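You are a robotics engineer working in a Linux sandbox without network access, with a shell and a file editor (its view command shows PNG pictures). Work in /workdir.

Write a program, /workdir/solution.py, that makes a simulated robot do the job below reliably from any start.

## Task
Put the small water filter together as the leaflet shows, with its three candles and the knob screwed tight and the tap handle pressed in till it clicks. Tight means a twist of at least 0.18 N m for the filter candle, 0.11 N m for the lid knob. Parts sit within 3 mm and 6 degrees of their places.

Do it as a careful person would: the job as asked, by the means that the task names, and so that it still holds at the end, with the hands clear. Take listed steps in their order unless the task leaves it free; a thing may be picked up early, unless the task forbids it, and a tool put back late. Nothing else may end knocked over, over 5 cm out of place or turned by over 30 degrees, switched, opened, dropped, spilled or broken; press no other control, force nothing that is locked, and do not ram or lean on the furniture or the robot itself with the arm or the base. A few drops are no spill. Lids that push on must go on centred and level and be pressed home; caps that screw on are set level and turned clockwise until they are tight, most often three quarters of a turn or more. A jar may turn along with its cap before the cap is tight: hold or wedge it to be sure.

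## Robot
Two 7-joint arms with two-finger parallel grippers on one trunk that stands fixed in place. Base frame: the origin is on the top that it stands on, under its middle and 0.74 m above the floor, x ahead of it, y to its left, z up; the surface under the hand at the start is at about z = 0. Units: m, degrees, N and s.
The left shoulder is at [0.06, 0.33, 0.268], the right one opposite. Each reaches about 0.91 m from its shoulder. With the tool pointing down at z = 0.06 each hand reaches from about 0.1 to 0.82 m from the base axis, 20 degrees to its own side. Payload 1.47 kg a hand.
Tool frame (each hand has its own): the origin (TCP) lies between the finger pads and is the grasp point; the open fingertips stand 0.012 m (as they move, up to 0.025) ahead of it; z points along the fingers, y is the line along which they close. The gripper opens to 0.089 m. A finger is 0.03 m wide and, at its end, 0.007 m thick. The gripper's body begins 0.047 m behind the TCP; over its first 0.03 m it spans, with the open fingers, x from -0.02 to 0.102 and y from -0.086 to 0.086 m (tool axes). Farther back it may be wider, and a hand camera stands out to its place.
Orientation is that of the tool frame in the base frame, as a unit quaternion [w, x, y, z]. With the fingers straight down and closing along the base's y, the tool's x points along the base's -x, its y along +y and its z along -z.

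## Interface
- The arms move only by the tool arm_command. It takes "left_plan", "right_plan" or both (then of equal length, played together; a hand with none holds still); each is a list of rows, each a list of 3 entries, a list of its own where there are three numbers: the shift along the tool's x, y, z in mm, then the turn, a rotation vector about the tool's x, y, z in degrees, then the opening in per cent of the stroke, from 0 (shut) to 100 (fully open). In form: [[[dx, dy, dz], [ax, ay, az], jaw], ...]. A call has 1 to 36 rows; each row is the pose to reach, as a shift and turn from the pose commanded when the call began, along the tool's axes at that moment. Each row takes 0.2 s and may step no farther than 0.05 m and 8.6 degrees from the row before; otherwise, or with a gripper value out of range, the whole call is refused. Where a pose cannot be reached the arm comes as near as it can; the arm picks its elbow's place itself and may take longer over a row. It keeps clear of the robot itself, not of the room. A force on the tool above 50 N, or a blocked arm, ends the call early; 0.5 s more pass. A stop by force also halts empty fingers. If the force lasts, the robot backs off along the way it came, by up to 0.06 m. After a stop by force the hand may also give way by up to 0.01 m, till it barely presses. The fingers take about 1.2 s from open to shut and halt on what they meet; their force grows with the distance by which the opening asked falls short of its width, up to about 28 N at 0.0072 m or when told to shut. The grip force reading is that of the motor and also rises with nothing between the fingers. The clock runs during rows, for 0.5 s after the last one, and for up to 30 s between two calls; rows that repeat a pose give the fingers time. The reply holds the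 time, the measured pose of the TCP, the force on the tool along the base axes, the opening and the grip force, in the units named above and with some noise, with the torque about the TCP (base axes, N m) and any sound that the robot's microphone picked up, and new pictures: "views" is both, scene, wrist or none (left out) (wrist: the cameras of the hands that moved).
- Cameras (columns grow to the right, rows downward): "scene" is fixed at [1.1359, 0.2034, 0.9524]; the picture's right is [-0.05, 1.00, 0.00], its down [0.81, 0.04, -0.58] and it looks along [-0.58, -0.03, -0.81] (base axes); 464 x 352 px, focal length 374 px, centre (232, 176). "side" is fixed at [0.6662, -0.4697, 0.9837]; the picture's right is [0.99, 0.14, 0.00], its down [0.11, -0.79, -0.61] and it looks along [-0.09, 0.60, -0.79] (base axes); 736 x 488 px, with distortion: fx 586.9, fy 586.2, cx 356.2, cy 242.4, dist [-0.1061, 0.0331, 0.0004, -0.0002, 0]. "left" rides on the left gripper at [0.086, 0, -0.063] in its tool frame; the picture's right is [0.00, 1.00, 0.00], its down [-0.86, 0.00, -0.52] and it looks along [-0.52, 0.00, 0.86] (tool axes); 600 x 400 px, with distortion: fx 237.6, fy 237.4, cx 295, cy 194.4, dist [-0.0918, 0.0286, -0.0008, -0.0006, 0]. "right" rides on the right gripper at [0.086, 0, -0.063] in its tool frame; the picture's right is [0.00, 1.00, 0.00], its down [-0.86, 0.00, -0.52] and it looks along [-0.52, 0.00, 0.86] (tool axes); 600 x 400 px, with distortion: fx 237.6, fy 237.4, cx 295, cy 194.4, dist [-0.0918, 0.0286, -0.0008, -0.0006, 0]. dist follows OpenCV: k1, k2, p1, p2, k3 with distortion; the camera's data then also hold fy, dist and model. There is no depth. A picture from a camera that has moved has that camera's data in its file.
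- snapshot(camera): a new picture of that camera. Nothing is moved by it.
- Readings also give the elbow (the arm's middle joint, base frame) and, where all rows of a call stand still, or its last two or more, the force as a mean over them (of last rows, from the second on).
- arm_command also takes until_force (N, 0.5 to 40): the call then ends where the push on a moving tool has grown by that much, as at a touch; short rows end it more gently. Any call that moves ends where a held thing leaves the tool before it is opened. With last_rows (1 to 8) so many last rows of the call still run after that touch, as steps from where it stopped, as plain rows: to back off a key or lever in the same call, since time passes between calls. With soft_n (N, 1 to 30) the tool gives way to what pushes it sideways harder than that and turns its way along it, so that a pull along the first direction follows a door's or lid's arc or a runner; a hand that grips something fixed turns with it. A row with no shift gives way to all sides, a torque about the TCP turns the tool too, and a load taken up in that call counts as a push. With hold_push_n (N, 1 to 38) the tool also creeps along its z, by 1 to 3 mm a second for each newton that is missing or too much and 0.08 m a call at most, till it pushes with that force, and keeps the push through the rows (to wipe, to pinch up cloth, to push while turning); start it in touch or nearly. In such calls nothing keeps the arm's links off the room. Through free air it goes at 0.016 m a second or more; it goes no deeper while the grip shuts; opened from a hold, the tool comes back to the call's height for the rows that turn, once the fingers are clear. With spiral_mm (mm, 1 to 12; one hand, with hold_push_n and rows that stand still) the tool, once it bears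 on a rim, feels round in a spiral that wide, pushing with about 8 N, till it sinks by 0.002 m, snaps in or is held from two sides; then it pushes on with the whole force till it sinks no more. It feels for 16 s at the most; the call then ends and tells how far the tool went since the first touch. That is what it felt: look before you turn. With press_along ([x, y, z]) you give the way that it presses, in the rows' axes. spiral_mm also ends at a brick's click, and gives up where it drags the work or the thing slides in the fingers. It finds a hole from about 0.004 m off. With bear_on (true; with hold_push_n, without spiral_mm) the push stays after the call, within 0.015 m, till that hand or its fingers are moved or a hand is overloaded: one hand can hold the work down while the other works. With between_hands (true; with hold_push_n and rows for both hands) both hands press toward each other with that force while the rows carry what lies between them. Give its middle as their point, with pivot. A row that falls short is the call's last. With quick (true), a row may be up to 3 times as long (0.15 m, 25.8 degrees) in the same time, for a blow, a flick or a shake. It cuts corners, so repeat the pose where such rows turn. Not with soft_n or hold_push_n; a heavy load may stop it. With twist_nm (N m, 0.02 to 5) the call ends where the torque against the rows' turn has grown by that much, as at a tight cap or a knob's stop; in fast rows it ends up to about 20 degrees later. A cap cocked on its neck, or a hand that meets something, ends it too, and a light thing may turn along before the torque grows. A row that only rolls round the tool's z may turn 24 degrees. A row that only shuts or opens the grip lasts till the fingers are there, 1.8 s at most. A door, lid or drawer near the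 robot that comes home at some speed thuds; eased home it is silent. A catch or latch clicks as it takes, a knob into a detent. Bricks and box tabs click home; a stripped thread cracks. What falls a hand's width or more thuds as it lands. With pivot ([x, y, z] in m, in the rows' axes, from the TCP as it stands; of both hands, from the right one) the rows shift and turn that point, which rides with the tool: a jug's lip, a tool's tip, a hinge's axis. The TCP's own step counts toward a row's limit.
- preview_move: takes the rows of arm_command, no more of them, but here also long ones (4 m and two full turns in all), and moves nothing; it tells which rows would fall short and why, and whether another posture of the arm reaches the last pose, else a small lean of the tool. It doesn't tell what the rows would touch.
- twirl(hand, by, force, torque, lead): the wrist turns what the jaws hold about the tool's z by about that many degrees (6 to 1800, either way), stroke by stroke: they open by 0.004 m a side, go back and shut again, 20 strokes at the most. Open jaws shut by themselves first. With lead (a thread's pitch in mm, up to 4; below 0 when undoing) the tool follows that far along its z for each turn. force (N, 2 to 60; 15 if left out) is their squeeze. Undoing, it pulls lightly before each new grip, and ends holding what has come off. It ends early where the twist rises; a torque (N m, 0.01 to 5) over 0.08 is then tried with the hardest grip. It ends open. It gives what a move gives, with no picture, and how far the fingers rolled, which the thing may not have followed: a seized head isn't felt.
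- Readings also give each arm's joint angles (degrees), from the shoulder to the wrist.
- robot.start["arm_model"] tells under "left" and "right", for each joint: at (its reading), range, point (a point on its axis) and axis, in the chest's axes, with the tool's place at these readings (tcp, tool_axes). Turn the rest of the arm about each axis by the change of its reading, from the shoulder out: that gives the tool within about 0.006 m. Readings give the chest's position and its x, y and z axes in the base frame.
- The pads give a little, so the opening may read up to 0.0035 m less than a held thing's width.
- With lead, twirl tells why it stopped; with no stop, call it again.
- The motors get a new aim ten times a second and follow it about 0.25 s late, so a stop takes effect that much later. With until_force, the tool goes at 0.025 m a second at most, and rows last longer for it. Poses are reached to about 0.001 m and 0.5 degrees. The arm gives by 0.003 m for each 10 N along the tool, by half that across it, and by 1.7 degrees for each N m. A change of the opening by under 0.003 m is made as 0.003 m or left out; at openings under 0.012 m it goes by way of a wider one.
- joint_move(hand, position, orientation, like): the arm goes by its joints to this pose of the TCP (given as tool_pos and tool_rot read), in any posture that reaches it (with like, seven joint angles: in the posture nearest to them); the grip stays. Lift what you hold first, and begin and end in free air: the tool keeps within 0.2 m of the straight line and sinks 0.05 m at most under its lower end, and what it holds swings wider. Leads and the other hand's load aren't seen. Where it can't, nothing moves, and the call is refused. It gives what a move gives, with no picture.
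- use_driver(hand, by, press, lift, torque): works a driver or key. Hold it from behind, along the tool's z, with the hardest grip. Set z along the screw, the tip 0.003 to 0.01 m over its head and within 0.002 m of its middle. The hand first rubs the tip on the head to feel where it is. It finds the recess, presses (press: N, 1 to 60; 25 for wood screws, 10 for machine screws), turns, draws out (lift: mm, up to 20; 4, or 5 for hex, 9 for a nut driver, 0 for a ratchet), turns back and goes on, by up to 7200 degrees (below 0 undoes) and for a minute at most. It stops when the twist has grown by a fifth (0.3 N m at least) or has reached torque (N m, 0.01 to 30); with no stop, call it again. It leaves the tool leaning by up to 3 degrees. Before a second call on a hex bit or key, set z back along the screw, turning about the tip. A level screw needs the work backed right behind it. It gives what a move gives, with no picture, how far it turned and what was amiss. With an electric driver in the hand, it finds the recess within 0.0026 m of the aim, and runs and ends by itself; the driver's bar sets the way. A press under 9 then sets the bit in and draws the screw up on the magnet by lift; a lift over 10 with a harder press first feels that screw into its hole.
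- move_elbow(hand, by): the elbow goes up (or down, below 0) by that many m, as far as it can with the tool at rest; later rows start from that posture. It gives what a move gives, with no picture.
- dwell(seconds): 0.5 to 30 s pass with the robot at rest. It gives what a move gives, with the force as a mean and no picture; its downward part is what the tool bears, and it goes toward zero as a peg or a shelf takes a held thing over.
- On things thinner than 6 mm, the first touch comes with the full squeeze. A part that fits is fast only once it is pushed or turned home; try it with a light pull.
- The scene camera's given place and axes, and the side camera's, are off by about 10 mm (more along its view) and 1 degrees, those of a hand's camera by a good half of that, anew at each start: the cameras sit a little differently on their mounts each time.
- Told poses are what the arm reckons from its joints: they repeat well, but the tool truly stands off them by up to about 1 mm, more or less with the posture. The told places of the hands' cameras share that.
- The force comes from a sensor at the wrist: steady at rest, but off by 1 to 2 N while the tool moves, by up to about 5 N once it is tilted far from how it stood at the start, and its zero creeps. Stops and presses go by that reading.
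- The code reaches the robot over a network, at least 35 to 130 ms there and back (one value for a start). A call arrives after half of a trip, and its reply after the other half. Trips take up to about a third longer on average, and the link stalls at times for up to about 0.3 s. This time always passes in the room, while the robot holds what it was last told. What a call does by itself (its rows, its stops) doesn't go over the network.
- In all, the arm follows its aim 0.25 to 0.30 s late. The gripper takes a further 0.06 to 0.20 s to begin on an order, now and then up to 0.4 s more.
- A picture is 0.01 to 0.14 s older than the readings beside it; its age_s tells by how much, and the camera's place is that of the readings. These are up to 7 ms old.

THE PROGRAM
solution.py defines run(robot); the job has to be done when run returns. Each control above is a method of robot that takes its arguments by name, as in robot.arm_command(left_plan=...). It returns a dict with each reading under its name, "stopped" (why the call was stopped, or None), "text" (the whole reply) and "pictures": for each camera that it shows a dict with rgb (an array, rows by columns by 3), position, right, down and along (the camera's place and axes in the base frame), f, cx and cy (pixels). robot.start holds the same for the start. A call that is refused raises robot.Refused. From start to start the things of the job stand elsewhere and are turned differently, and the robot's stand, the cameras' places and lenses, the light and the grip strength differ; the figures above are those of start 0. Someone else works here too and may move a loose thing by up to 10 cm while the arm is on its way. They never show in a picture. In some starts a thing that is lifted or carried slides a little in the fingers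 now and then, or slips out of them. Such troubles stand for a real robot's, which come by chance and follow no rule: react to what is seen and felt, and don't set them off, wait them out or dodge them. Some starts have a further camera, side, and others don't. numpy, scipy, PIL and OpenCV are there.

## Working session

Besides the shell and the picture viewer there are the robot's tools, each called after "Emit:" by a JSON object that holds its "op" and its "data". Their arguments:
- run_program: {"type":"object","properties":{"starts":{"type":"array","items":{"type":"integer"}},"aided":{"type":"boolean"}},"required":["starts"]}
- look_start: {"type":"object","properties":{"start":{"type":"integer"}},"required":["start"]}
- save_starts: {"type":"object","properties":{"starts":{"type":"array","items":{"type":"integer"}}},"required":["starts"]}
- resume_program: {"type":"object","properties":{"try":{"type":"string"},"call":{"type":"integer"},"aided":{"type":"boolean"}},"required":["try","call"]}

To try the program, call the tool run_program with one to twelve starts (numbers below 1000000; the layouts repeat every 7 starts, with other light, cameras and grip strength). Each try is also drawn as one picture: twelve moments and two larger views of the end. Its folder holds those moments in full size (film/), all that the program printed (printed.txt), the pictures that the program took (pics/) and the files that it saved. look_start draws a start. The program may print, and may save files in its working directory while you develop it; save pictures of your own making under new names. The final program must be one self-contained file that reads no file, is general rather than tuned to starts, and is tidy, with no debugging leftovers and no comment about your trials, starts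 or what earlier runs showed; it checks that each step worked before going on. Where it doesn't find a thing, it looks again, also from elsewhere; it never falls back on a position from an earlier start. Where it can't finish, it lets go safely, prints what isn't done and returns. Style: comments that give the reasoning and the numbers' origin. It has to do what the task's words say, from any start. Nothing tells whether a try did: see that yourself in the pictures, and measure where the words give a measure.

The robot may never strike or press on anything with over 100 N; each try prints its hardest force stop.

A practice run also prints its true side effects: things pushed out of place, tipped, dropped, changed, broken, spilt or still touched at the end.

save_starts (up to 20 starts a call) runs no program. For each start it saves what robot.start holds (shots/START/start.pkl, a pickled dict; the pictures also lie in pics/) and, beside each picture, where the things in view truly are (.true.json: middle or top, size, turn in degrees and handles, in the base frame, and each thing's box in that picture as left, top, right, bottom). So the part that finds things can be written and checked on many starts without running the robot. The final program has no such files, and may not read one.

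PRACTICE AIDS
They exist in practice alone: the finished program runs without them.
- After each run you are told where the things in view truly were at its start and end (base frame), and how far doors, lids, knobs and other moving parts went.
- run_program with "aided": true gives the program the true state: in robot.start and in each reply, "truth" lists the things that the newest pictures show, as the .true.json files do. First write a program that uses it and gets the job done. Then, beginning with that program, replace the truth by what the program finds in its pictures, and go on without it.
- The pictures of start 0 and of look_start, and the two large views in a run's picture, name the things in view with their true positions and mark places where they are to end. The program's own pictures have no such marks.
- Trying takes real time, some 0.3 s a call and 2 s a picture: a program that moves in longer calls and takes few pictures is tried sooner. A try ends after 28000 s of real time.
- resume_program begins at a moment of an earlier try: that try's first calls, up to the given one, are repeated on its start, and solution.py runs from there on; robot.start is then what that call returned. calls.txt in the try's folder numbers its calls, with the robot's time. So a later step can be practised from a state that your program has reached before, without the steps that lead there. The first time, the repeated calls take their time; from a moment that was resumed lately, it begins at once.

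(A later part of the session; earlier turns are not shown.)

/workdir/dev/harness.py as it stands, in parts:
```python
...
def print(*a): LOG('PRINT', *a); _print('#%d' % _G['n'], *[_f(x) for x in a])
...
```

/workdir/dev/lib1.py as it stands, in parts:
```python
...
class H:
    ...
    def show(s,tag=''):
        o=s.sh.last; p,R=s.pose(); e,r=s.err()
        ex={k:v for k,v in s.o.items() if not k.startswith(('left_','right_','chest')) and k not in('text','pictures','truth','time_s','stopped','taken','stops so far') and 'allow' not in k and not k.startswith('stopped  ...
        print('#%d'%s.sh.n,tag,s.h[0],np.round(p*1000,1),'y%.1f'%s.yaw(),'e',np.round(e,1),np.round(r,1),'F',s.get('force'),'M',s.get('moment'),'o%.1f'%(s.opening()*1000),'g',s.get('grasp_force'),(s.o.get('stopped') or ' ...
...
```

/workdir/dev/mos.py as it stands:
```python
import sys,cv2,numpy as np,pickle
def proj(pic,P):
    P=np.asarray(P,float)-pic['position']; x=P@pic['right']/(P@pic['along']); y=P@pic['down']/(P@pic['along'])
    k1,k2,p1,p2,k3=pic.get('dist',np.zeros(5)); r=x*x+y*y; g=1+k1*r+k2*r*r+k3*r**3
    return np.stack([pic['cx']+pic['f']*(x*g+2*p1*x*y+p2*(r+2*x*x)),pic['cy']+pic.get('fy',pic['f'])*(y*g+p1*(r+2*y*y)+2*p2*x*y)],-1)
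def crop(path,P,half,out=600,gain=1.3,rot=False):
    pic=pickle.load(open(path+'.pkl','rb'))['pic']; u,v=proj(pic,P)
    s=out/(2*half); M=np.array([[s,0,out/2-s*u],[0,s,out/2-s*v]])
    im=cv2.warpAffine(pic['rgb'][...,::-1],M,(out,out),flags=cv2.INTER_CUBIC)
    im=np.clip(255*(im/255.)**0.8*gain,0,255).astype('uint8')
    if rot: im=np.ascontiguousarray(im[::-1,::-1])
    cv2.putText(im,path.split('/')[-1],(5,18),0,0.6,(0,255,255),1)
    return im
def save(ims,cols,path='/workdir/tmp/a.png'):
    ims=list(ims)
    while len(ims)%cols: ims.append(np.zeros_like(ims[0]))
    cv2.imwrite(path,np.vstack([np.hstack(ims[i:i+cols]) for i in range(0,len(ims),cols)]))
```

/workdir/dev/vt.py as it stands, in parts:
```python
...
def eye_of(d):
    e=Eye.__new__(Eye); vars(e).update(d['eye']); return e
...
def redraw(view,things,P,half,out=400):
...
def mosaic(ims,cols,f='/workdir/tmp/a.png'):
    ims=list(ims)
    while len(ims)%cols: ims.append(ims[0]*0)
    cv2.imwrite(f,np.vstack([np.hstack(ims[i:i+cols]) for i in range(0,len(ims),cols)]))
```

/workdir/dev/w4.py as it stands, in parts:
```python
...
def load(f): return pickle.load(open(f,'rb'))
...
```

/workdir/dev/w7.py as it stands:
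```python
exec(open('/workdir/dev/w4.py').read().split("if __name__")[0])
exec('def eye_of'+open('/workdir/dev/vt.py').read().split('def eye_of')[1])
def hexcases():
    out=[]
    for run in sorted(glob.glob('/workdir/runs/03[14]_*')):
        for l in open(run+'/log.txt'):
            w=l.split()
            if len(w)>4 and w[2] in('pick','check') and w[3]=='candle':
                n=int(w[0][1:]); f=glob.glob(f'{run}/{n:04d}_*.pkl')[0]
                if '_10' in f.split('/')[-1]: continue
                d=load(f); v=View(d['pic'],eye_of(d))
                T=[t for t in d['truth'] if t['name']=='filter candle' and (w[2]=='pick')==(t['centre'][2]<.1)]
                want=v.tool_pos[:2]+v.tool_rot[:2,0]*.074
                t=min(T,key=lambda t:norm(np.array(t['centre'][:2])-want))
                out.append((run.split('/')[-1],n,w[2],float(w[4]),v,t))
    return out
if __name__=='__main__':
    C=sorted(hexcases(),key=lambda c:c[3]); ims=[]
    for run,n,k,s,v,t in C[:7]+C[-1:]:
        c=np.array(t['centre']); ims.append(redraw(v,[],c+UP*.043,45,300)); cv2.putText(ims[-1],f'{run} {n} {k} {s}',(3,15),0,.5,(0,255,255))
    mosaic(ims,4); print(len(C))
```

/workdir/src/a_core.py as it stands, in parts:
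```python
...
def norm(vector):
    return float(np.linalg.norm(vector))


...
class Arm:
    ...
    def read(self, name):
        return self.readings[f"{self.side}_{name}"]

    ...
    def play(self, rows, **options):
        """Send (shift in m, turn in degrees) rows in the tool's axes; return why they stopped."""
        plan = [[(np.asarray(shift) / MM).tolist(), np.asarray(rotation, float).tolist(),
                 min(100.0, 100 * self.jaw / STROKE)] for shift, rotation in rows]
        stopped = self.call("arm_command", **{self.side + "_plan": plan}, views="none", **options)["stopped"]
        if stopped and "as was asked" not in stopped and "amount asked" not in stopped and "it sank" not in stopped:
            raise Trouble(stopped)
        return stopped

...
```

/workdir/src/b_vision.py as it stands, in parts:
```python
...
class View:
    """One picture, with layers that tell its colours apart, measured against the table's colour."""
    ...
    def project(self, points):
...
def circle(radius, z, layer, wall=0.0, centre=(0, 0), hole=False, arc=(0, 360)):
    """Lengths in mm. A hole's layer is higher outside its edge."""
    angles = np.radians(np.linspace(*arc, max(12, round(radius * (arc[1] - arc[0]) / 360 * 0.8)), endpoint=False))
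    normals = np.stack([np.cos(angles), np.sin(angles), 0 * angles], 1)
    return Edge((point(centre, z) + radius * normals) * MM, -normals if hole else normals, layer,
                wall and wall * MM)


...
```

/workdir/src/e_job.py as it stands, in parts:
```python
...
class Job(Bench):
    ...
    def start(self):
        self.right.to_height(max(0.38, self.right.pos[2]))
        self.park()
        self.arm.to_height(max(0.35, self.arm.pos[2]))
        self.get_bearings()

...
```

```bash
cd /workdir; f(){ awk -v a=$2 -v b=$3 '{k=substr($1,2)+0} k>=a && k<=b' runs/$1 | sed 's/arm_command //; s/  */ /g; s/stopped in//' | cut -c1-${4:-150}; echo; }; f 037_start105/moves.txt 780 790; f 037_start105/log.txt 770 835 200; f 037_start104/moves.txt 753 764;  f 037_start101/moves.txt 326 334; f 037_start101/log.txt 738 795
```

```text
#780 t1115.8 dwell l [532.1 270. 111.3] o48.1 g0.2 F[-0.1, 0.0, -0.1] M[0.01, -0.03, -0.04] j7 -70.2 
#782 t1117.9 l [562.2 202.6 111.5] o48.1 g0.0 F[-0.1, -0.3, -0.3] M[0.04, -0.03, -0.03] j7 -60.4 
#783 t1118.9 l [562.1 201. 57. ] o48.1 g0.0 F[0.1, -0.1, 0.0] M[0.01, -0.01, -0.03] j7 -60.2 
#784 t1120.0 dwell l [561.4 201.3 57.2] o48.1 g0.0 F[0.0, 0.0, -0.1] M[0.0, -0.02, -0.03] j7 -60.2 
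#785 t1120.8 l [561.8 202.7 56.9] o48.1 g0.2 F[-0.1, -0.2, -0.2] M[0.03, -0.03, -0.02] j7 -60.4 
#786 t1121.7 l [561.4 201.3 56.5] o48.1 g0.0 F[-0.1, -0.1, -0.4] M[0.02, -0.03, -0.03] j7 -59.7 
#787 t1123.4 l {'until_force': 4} [577. 198. 54.3] o48.1 g0.0 F[-0.7, 0.1, -2.9] M[0.01, -0.11, -0.03] j7 -60.2  row 1 (left hand): the arm was blocke
#788 t1124.5 dwell l [577.2 198. 54.4] o48.1 g0.1 F[-0.2, -0.1, -0.2] M[0.02, -0.05, -0.03] j7 -60.2 
#790 t1125.7 dwell l [577.2 198.1 54.3] o48.1 g0.1 F[-0.2, -0.1, -0.3] M[0.03, -0.05, -0.03] j7 -60.2 

#777 t1110 check lid 0.91 [-0.4 0.7 -2.6] [62.5 0.5 0.3]
#777 t1110 seated [ 0.21 -0.34] -2.564
#777 t1110 ===== 15 the knob
#781 t1116 pick knob 0.9231 [-0.4 0.09] [561.7 202. 0. 65.4 0. 0. ]
#787 t1123 PRINT the knob:  row 1 (left hand): the arm was blocked (hand on something outside)
#821 t1172 found [('knob', [562.0, 202.0], -1)] []
#825 t1182 pick knob 1 [-0.18 -0.1 ] [561.7 201.7 0. -79.9 0. 0. ]
#831 t1190 PRINT the knob:  row 1 (left hand): the arm was blocked (hand on something outside)

#753 t1115.0 l [205.7 111.9 157. ] o22.4 g0.0 F[-0.5, 0.0, -0.2] M[-0.01, -0.1, 0.01] j7 -6.0 
#754 t1116.4 l [204.5 111. 68.2] o22.4 g0.0 F[0.1, 0.1, -0.2] M[-0.05, 0.0, 0.02] j7 -6.5 
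#755 t1117.5 dwell l [204.1 111.3 68. ] o22.4 g0.1 F[0.0, -0.1, -0.2] M[0.0, -0.02, 0.02] j7 -6.5 
#756 t1118.3 l [205.1 111.9 68.2] o22.4 g0.2 F[0.0, 0.1, -0.1] M[-0.03, -0.01, 0.02] j7 -6.9 
#757 t1119.1 l [205.1 111.9 68.1] o22.4 g0.1 F[-0.1, -0.1, -0.1] M[0.0, -0.02, 0.02] j7 -6.9 
#758 t1120.3 l {'until_force': 4} [205.5 111. 51.4] o22.4 g0.0 F[0.0, -0.1, 0.2] M[-0.01, -0.02, 0.03] j7 -5.9 
#759 t1121.8 l [205.4 111.3 51.2] o8.7 g27.6 F[0.1, -0.2, 0.1] M[0.02, -0.02, 0.03] j7 -6.0 
#760 t1124.0 l [204.6 111.2 317. ] o8.7 g27.6 F[0.0, -0.2, -0.7] M[0.02, -0.04, 0.03] j7 -5.7 
#761 t1126.0 joint_move l [360.7 88.7 317.1] o6.8 g27.6 F[-0.1, -0.1, -0.5] M[0.01, -0.03, 0.01] j7 46.6 
#762 t1127.3 l [360.2 88.8 200.2] o0.0 g20.0 F[0.0, -0.2, 0.2] M[0.01, -0.03, 0.0] j7 46.4  row 4 (left hand): the held thing left the tool 
#763 t1128.4 dwell l [360.2 89. 200. ] o0.0 g20.6 F[-0.2, -0.1, -0.2] M[0.0, -0.06, 0.02] j7 46.4 

#326 t477.9 l [431.4 54.8 185.5] o16.4 g0.1 F[-0.9, 0.4, 14.5] M[0.0, 0.02, -0.02] j7 -53.4 
#327 t479.0 l [431.1 54.7 181.8] o16.4 g0.1 F[0.2, 0.9, 16.4] M[0.01, -0.01, -0.01] j7 -53.2 
#328 t480.0 l [430.5 55. 177.4] o16.4 g0.1 F[0.7, -0.4, 15.8] M[-0.05, -0.04, -0.01] j7 -53.3 
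#329 t481.1 l [430.1 55.6 174.2] o16.8 g0.9 F[2.2, -1.2, 16.7] M[-0.06, -0.06, 0.0] j7 -53.3 
#330 t482.2 l [430.3 55.5 171.9] o16.8 g1.3 F[0.7, -0.1, 21.5] M[0.02, 0.01, 0.0] j7 -53.3 
#331 t483.7 l [430.4 55.5 171.9] o16.4 g3.4 F[0.9, 0.2, 27.5] M[0.06, 0.18, 0.02] j7 -53.5 
#332 t485.1 l [428.1 56.9 171.9] o16.4 g0.5 F[1.1, 0.2, 0.6] M[-0.02, 0.06, -0.01] j7 -53.4  row 1 (left hand): the held thing left the tool 
#333 t486.2 dwell l [428.1 56.9 171.9] o16.4 g0.4 F[0.9, 0.2, 0.6] M[-0.01, 0.04, 0.0] j7 -53.4 

#742 t1111 touch  row 2 (left hand): UF [ 0.25 -0.29 -0.3 ]
#750 t1122 check strainer 0 [-1.2 0.1 -2. ] [45. 0.2 0.1]
#750 t1122 PRINT the strainer: the strainer is not seen where it should be
#783 t1171 found [('lid', [737.0, 190.0], -1), ('knob', [509.0, 245.0], -1)] []
#789 t1182 check strainer 1 [-1.2 0.2 -0.9] [95.8 -0. 0.1]
#789 t1182 seated [-0.89 -0.23] -0.9368
#789 t1182 ===== 14 the lid
#793 t1189 pick lid 1 [ 0.46 -0.1 ] [737.7 190.2 0. -20.9 0. 0. ]
```

View /workdir/runs/037_start105/film.png

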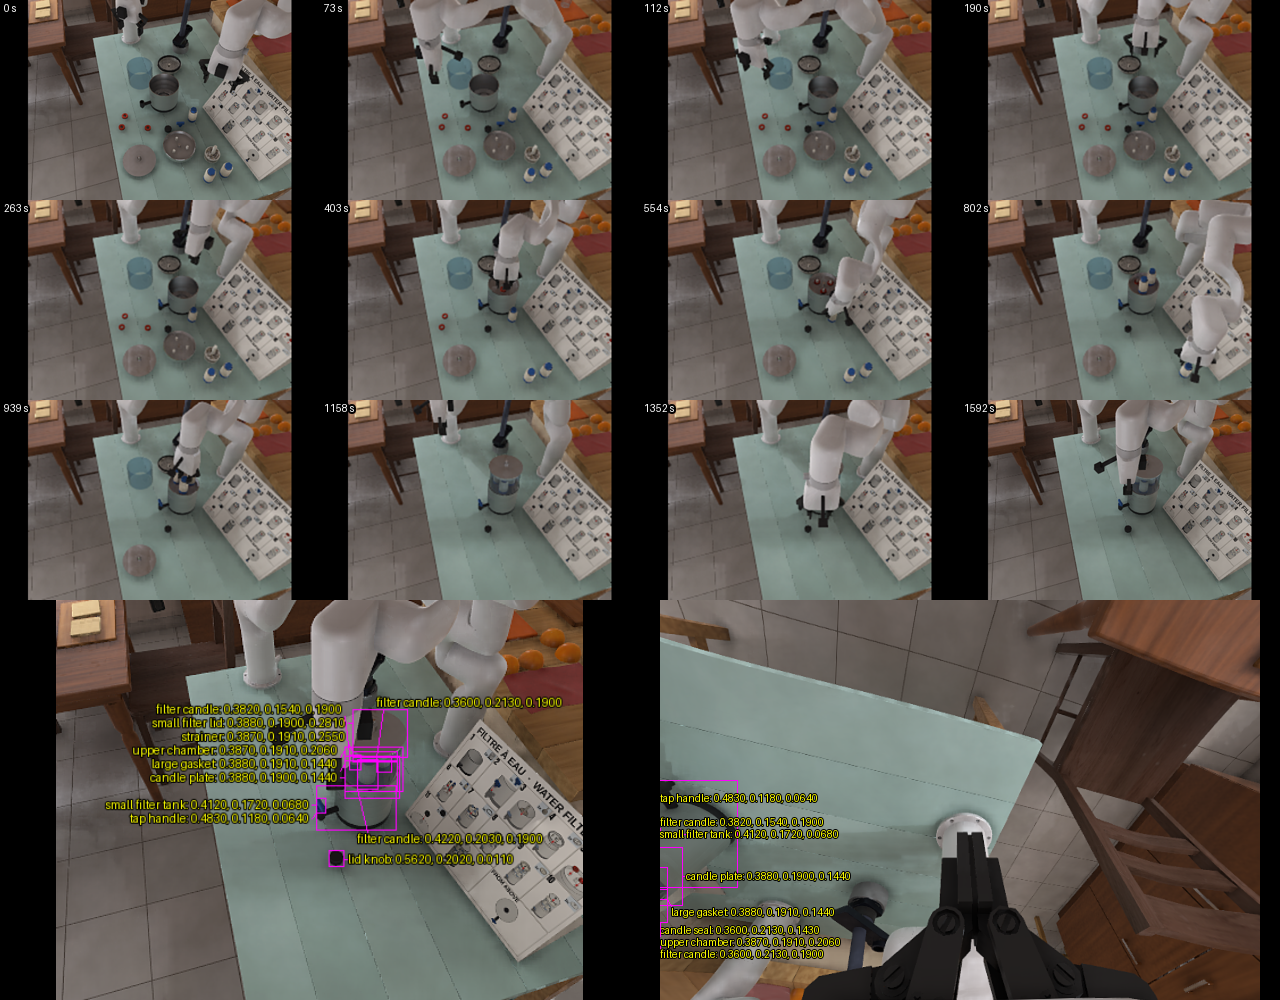

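```bash
cd /workdir; cat > tmp/t.py <<'E'
import sys; sys.path.insert(0,'dev')
from mos import *
ims=[]
for k in (0,3,5,8):
    s=pickle.load(open(f'shots/{k}/start.pkl','rb')); cam='side' if 'side' in s['pictures'] and k!=3 else 'scene'; pic=s['pictures'][cam]
    m=s['arm_model']['left']; P=np.array(m['point'])+s['chest position']; A=np.array(m['axis'])
    if k==0: print(np.round(P,3),np.round(A,2),m['tcp'])
    fore=A[4]; hinge=A[5]
    # wrist: point on joint 6's axis nearest to joint 5's axis
    w=P[5]+hinge*((P[4]-P[5])@hinge)
    sc=3 if cam=='scene' else 2; u=proj(pic,w); half=300/sc
    M=np.array([[sc,0,300-sc*u[0]],[0,sc,200-sc*u[1]]]); im=cv2.warpAffine(pic['rgb'][...,::-1],M,(600,450),flags=cv2.INTER_CUBIC)
    sg=np.sign(fore@(w-P[3]))
    for c,r,col in [(w+hinge*a-sg*fore*b,.05,(0,255,255) if a>0 else (255,0,255)) for a in(-.05,.05) for b in (0,.08,.16,.24)]:
        q=proj(pic,c)*sc+M[:,2]; d=(c-pic['position'])@pic['along']; cv2.circle(im,(int(q[0]),int(q[1])),int(sc*pic['f']*r/d),col,1,cv2.LINE_AA)
    ims.append(im)
save(ims,2)
E
python3 tmp/t.py
```

```text
[[0.06  0.33  0.268]
 [0.06  0.33  0.268]
 [0.016 0.194 0.524]
 [0.066 0.204 0.538]
 [0.399 0.313 0.527]
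 [0.399 0.313 0.527]
 [0.469 0.344 0.43 ]] [[ 0.    0.   -1.  ]
 [-0.95  0.31  0.  ]
 [ 0.15  0.46 -0.87]
 [-0.27  0.87  0.41]
 [-0.89 -0.39  0.23]
 [-0.4   0.92 -0.  ]
 [ 0.    0.    1.  ]] [0.4685, 0.3432, 0.0122]
```

View /workdir/tmp/a.png

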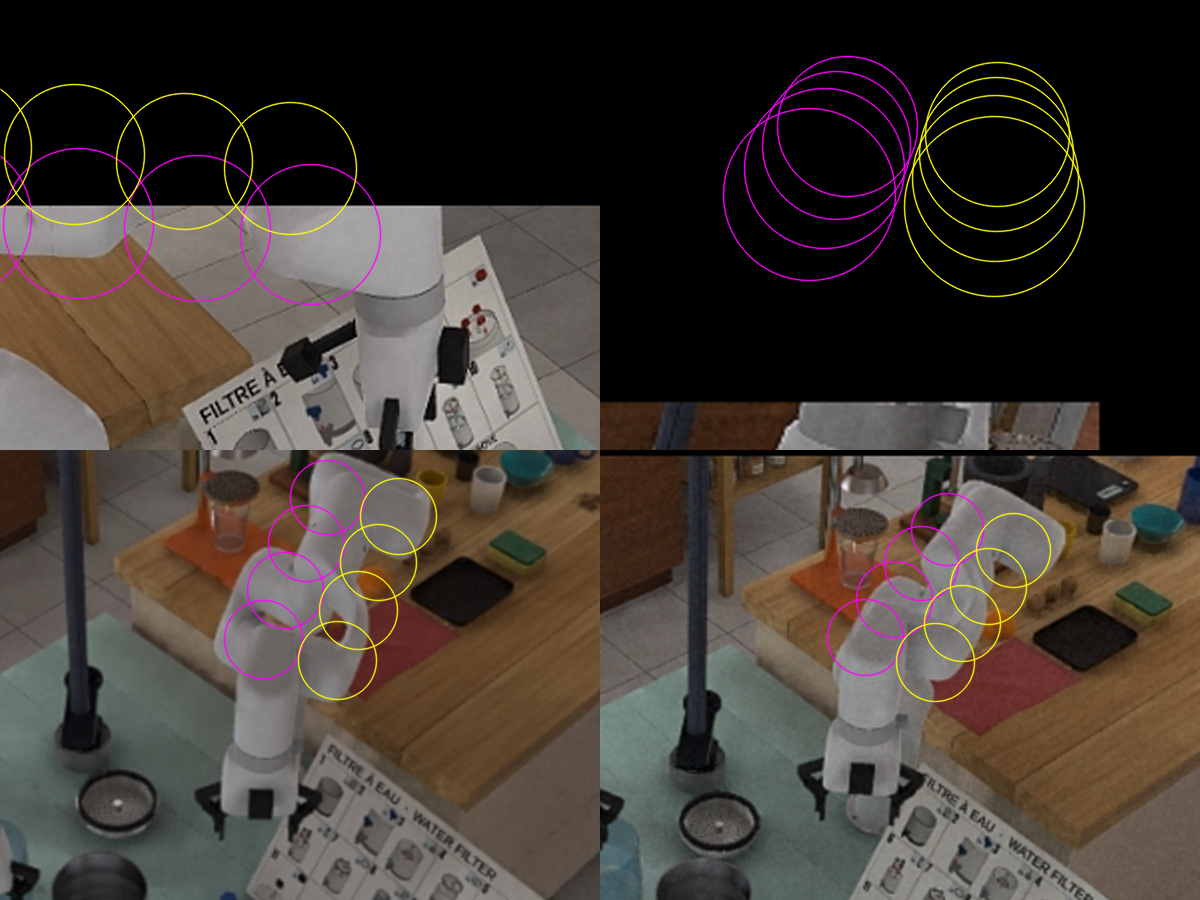

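```bash
cd /workdir; ls runs/037_start104/*_11*.pkl | head -30 | xargs -n1 basename | tr '\n' ' '; cat > tmp/t.py <<'E'
exec(open('/workdir/dev/w7.py').read().split("\nif __name__")[0])
fs=[f for f in sorted(glob.glob('runs/037_start104/0*_11*.pkl')) if int(f.split('/')[-1][:4])>762]
ims=[]
for f in fs[:14]:
    d=load(f); v=View(d['pic'],eye_of(d)); P=np.array([.369,.03,.19]); u=v.project(P)
    if 0<u[0]<600 and 0<u[1]<300: ims.append(redraw(v,[],P,1.3*237*.1/norm(P-v.pos),400)); cv2.putText(ims[-1],f[-14:],(3,15),0,.5,(0,255,255))
mosaic(ims[:6],3)
E
python3 tmp/t.py
```

```text
0742_11.pkl 0747_11.pkl 0752_11.pkl 0764_11trouble.pkl 0769_11.pkl 0772_11.pkl 0775_11.pkl 0778_11.pkl 0781_11.pkl 0784_11.pkl 0787_11.pkl 0790_11.pkl 0793_11.pkl 0796_11.pkl 0800_11.pkl 0805_11.pkl 0807_11trouble.pkl 0813_11.pkl 0816_11.pkl 0819_11.pkl 0822_11.pkl 0825_11.pkl 0828_11.pkl 0831_11.pkl 0834_11.pkl 0837_11.pkl 0840_11.pkl 0844_11.pkl 0849_11.pkl 0851_11trouble.pkl 
```

View /workdir/tmp/a.png

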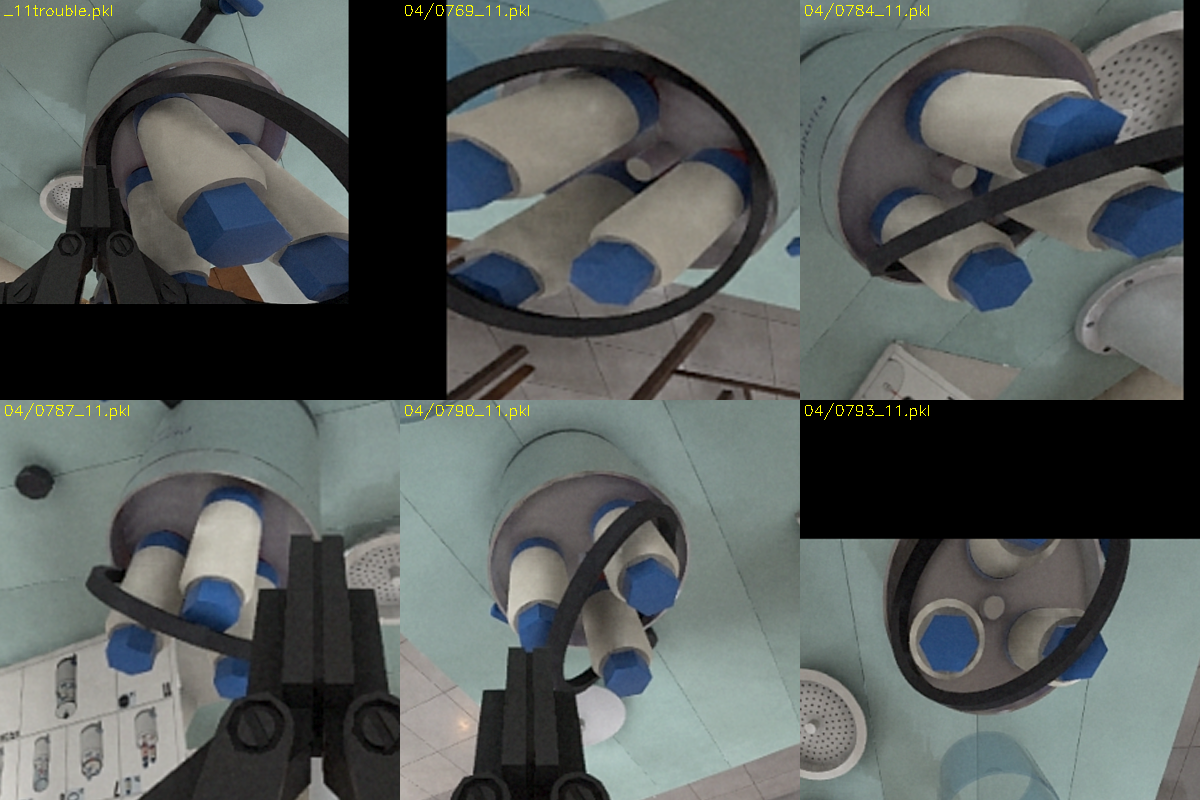

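```bash
cd /workdir && ls && wc -l src/*.py && cat dev/mk.sh dev/final.sh && cat src/a_core.py
```

```text
dev
pics
runs
shots
solution.py
src
start0
tmp
  264 src/a_core.py
  281 src/b_vision.py
  159 src/c2_fallen.py
  129 src/c_parts.py
  599 src/d_bench.py
  460 src/e_job.py
 1892 total
#!/bin/bash
# mk.sh [run step]: development build, optionally resuming at a step of an earlier run
cd /workdir
cat src/a_core.py src/b_vision.py src/c_parts.py src/c2_fallen.py src/d_bench.py src/e_job.py dev/harness.py > solution.py
if [ -n "$1" ]; then echo "FROM=('$1',$2)" >> solution.py; python3 -c "import pickle;print('call',pickle.load(open('runs/$1/state%02d.pk'%$2,'rb'))['n'])"; else echo "FROM=None" >> solution.py; fi
python3 -m pyflakes solution.py 2>/dev/null | head; python3 -c "exec(open('solution.py').read())"
#!/bin/bash
# the finished program: the sources without the development hooks
cd /workdir
cat src/a_core.py src/b_vision.py src/c_parts.py src/c2_fallen.py src/d_bench.py src/e_job.py | grep -v '^ *\(LOG\|SNAP\)(' > ${1:-solution.py}
python3 -m pyflakes ${1:-solution.py} 2>&1 | head; python3 -c "exec(open('${1:-solution.py}').read())"; wc -l ${1:-solution.py}
"""Put the small water filter together as its leaflet shows.

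The leaflet's order: tap handle, cartridge, candle plate, three seals, three candles, gasket,
upper chamber, strainer, lid, knob.

The left arm does the work, guided by its own hand camera, so that what it sees and what it touches
share the same errors. The right arm presses the tap handle in, and helps to stand a fallen part up.
Every step is checked by sight, feel or sound. After any trouble the hand is emptied, the table is
looked over anew and the step is repeated.
"""

import contextlib
import itertools
import math

import cv2
import numpy as np
from scipy import ndimage
from scipy.optimize import least_squares, minimize
from scipy.spatial.transform import Rotation

MM = 1e-3
UP = np.array([0.0, 0.0, 1.0])


class Trouble(Exception):
    """A step did not go as it should. The job looks again and repeats the step."""


# ---------------------------------------------------------------------------------------------
# Geometry. Lengths are in metres and angles in degrees, in the base frame.
# ---------------------------------------------------------------------------------------------

def unit(angle):
    return np.array([math.cos(math.radians(angle)), math.sin(math.radians(angle))])


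def bearing(vector):
    return math.degrees(math.atan2(vector[1], vector[0]))


def wrap(angle, period=360.0):
    return (angle + period / 2) % period - period / 2


def point(xy, z):
    return np.array([xy[0], xy[1], z], float)


def norm(vector):
    return float(np.linalg.norm(vector))


def turn(axis, angle):
    return Rotation.from_rotvec(np.radians(angle) * np.asarray(axis, float)).as_matrix()


def tool_axes(yaw, lean=0.0):
    """Fingers down and the camera's side toward yaw; lean tips the fingers toward that side."""
    c, s = unit(yaw)
    return np.array([[c, s, 0], [s, -c, 0], [0, 0, -1.0]]) @ turn([0, 1, 0], lean)


def leans(rot):
    return rot[2, 2] > -0.95


def erect(rot):
    """The upright hand with the same yaw, in place of one that leans far."""
    return tool_axes(bearing(rot[:, 1]) + 90) if leans(rot) else rot


def fingertip(opening):
    """How far the fingertips stand ahead of the TCP: they swing on links 55 mm long."""
    return math.sqrt(0.055 ** 2 - (opening / 2 - 0.0089) ** 2) - 0.030


# ---------------------------------------------------------------------------------------------
# The arms
# ---------------------------------------------------------------------------------------------

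STROKE = 0.0888         # the gripper's full opening
SHOULDER_Z = 0.268
UPPER_ARM = (0.293, 0.0525)     # along the link and across it, from robot.start["arm_model"]
FOREARM = (0.3425, 0.0775)
HAND = (0.246, 0.076)           # from the wrist to the TCP, along the tool and across it
ROLL_LIMIT = 168.0      # the last joint ends at 175 degrees; driven past it, the elbow swings out
LINK_RADII = np.array([0.05, 0.055, 0.065, 0.1, 0.1, 0.09, 0.08])   # see Arm.posture; the wrist's motor stands far out


class Posture:
    """angles: of the joints. spare: how much reach is left. links: points along the hand and the forearm."""

    def __init__(self, angles, spare, links):
        self.angles, self.spare, self.links, self.roll = angles, spare, links, angles[6]
        self.possible = spare > 0.012 and abs(self.roll) < ROLL_LIMIT and angles[3] < 172 and -85 < angles[5] < 165


class Arm:
    """One arm. Its elbow is kept up, in the upright plane through shoulder and hand."""

    def __init__(self, robot, side, readings):
        self.robot, self.side, self.readings = robot, side, readings
        self.sign = 1 if side == "right" else -1
        self.shoulder = np.array(robot.start["arm_model"][side]["point"][0][:2])
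        self.jaw = self.opening
        self.goal = (self.pos, self.rot)

    def read(self, name):
        return self.readings[f"{self.side}_{name}"]

    @property
    def pos(self):
        return np.array(self.read("tool_pos"), float)

    @property
    def rot(self):
        w, x, y, z = self.read("tool_rot")
        return Rotation.from_quat([x, y, z, w]).as_matrix()

    @property
    def yaw(self):
        return wrap(bearing(self.rot[:, 1]) + 90)

    @property
    def opening(self):
        return self.read("opening")

    @property
    def force(self):
        return np.array(self.read("force"), float)

    @property
    def moment(self):
        return np.array(self.read("moment"), float)

    @property
    def roll_left(self):
        """How far the wrist can still roll clockwise."""
        return ROLL_LIMIT - self.sign * self.read("joint angles")[6]

    def holds(self, width, play=2.5 * MM):
        """Whether the fingers have stopped on something that wide. The pads give a little."""
        return abs(self.opening - width) < play and self.opening > self.jaw + 0.6 * MM

    def outward(self, xy):
        return bearing(np.asarray(xy)[:2] - self.shoulder)

    def posture(self, pos, rot):
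        """The elbow-up posture for a pose.

        The wrist lies somewhere on a circle round the tool's axis. It is where the wrist's hinge
        comes square to the forearm, with the forearm rolled least."""
        fingers = rot[:, 2]
        behind = pos - HAND[0] * fingers
        first = np.cross(fingers, point(unit(self.outward(behind) + 90), 0))
        around = np.radians(np.arange(-180, 180, 3))[:, None]
        offset = (np.cos(around) * first + np.sin(around) * np.cross(fingers, first)) / norm(first)
        wrist, hinge = behind - HAND[1] * offset, np.cross(offset, fingers)
        (x, y), rise = (wrist[:, :2] - self.shoulder).T, wrist[:, 2] - SHOULDER_Z
        swing, out = np.arctan2(y, x), np.hypot(x, y)
        a, b, span = norm(UPPER_ARM), norm(FOREARM), np.hypot(out, rise)
        d, bend_a, bend_b = np.clip(span, 0.1, a + b - 1e-4), *np.radians([bearing(UPPER_ARM), bearing(FOREARM)])
        lift = np.arctan2(out, rise) - np.arccos((a * a + d * d - b * b) / (2 * a * d)) - bend_a
        elbow = np.arccos((a * a + b * b - d * d) / (2 * a * b)) - bend_a - bend_b
        forearm = np.stack([np.sin(elbow - lift) * np.cos(swing), np.sin(elbow - lift) * np.sin(swing), -np.cos(elbow - lift)], 1)
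        level = np.stack([-np.sin(swing), np.cos(swing), 0 * swing], 1)
        twist = np.arctan2((np.cross(level, hinge) * forearm).sum(1), (level * hinge).sum(1))
        k = np.argmin(3 * abs((forearm * hinge).sum(1)) + abs(twist))
        pitch = math.atan2(forearm[k] @ offset[k], forearm[k] @ fingers)
        roll = math.atan2(-offset[k] @ rot[:, 1], offset[k] @ rot[:, 0])
        angles = np.degrees([self.sign * swing[k], lift[k], 0, math.pi - elbow[k], self.sign * twist[k], pitch, self.sign * roll])
        links = [pos - back * fingers for back in (0.13, 0.19, 0.25)] + [wrist[k] - back * forearm[k] for back in (0, 0.08, 0.16, 0.24)]
        return Posture(angles, a + b - span[k], np.array(links))

    def call(self, name, **args):
        reply = getattr(self.robot, name)(**args)
        self.readings.update(reply)
        if reply.get("heard"):
            self.readings["sounds"].append(reply["heard"])
        return reply

    def play(self, rows, **options):
        """Send (shift in m, turn in degrees) rows in the tool's axes; return why they stopped."""
        plan = [[(np.asarray(shift) / MM).tolist(), np.asarray(rotation, float).tolist(),
                 min(100.0, 100 * self.jaw / STROKE)] for shift, rotation in rows]
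        stopped = self.call("arm_command", **{self.side + "_plan": plan}, views="none", **options)["stopped"]
        if stopped and "as was asked" not in stopped and "amount asked" not in stopped and "it sank" not in stopped:
            raise Trouble(stopped)
        return stopped

    def move(self, pos, rot=None, jaw=None, step=0.035, **options):
        """A straight line from the measured pose, so that earlier tracking errors don't add up."""
        self.goal = (np.array(pos, float), self.goal[1] if rot is None else rot)
        self.jaw = self.jaw if jaw is None else jaw
        shift = self.rot.T @ (self.goal[0] - self.pos)
        rotation = Rotation.from_matrix(self.rot.T @ self.goal[1]).as_rotvec(degrees=True)
        count = min(36, max(1, math.ceil(max(norm(shift) / step, norm(rotation) / 7))))
        return self.play([(shift * k / count, rotation * k / count) for k in range(1, count + 1)], **options)

    def to_height(self, z, **options):
        return self.move(point(self.goal[0], z), **options)

    def settle(self):
        """Joint friction leaves the tool up to a millimetre off: measure at rest and correct."""
        self.call("dwell", seconds=0.5)
        for _ in range(2):
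            tilt = Rotation.from_matrix(self.rot.T @ self.goal[1]).as_rotvec(degrees=True)
            if norm(self.goal[0] - self.pos) < 0.4 * MM and norm(tilt[:2]) < 0.3:
                break
            self.move(self.goal[0])
        if norm(self.goal[0] - self.pos) > 3 * MM or (self.rot * self.goal[1]).sum() < 1 + 2 * math.cos(math.radians(3)):
            raise Trouble("the hand does not get to its place")

    def travel(self, pos, rot, bound_for=None):
        """By the joints, into the posture that suits the place it is bound for after that.

        Between two elbow-up postures the hand stays level and arches upward."""
        x, y, z, w = Rotation.from_matrix(rot).as_quat()
        self.goal = (np.array(pos, float), rot)
        stopped = self.call("joint_move", hand=self.side, position=self.goal[0].tolist(),
                            orientation=[float(v) for v in (w, x, y, z)],
                            like=self.posture(pos if bound_for is None else bound_for, rot).angles.tolist())["stopped"]
        if stopped:
            raise Trouble(stopped)

    def grip(self, width):
        self.jaw = width
        self.play([(np.zeros(3), np.zeros(3))])

    def press(self, force):
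        """Creep straight down until the tool bears with that force."""
        self.play([(np.zeros(3), np.zeros(3))] * 3, hold_push_n=force, press_along=(-self.rot[2]).tolist())

    def sink(self, force):
        """Press on for as long as the tool keeps sinking."""
        for _ in range(5):
            before = self.pos[2]
            self.press(force)
            if before - self.pos[2] < 0.7 * MM or self.force[2] > force - 1.5:
                break

    def ease(self):
        """Take the load off. Under a press the arm gives by about 0.5 mm a newton."""
        self.play([(self.rot[2] * 0.5 * MM * max(0.0, self.force[2] - 1), np.zeros(3))])

    def bear(self, force):
        """Change the downward push to that force by position, so that the arm stays stiff.

        A pressing arm also shoves outward; drawing in by 0.15 mm a newton and giving way to what
        is left over keeps the push upright."""
        more = force - self.force[2]
        aside = 0.2 * self.force[:2] - 0.12 * more * unit(self.outward(self.pos))
        self.play([(self.rot.T @ point(aside, -0.5 * more) * MM, np.zeros(3))] * 2)

    def roll(self, angle, step, about=None, **options):
        """Turn clockwise, seen from above, about the upright line through the TCP or another point."""
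        count, down = math.ceil(abs(angle) / step), -self.rot[2]
        arm = np.zeros(3) if about is None else self.rot.T @ (self.pos - about)
        if about is None:
            down = np.array([0.0, 0.0, 1.0])    # only a pure roll may take long steps
        angles = angle * np.arange(1, count + 1) / count
        self.goal = (self.goal[0], turn(UP, -angle) @ self.goal[1])
        return self.play([(turn(down, a) @ arm - arm, a * down) for a in angles], **options)
```

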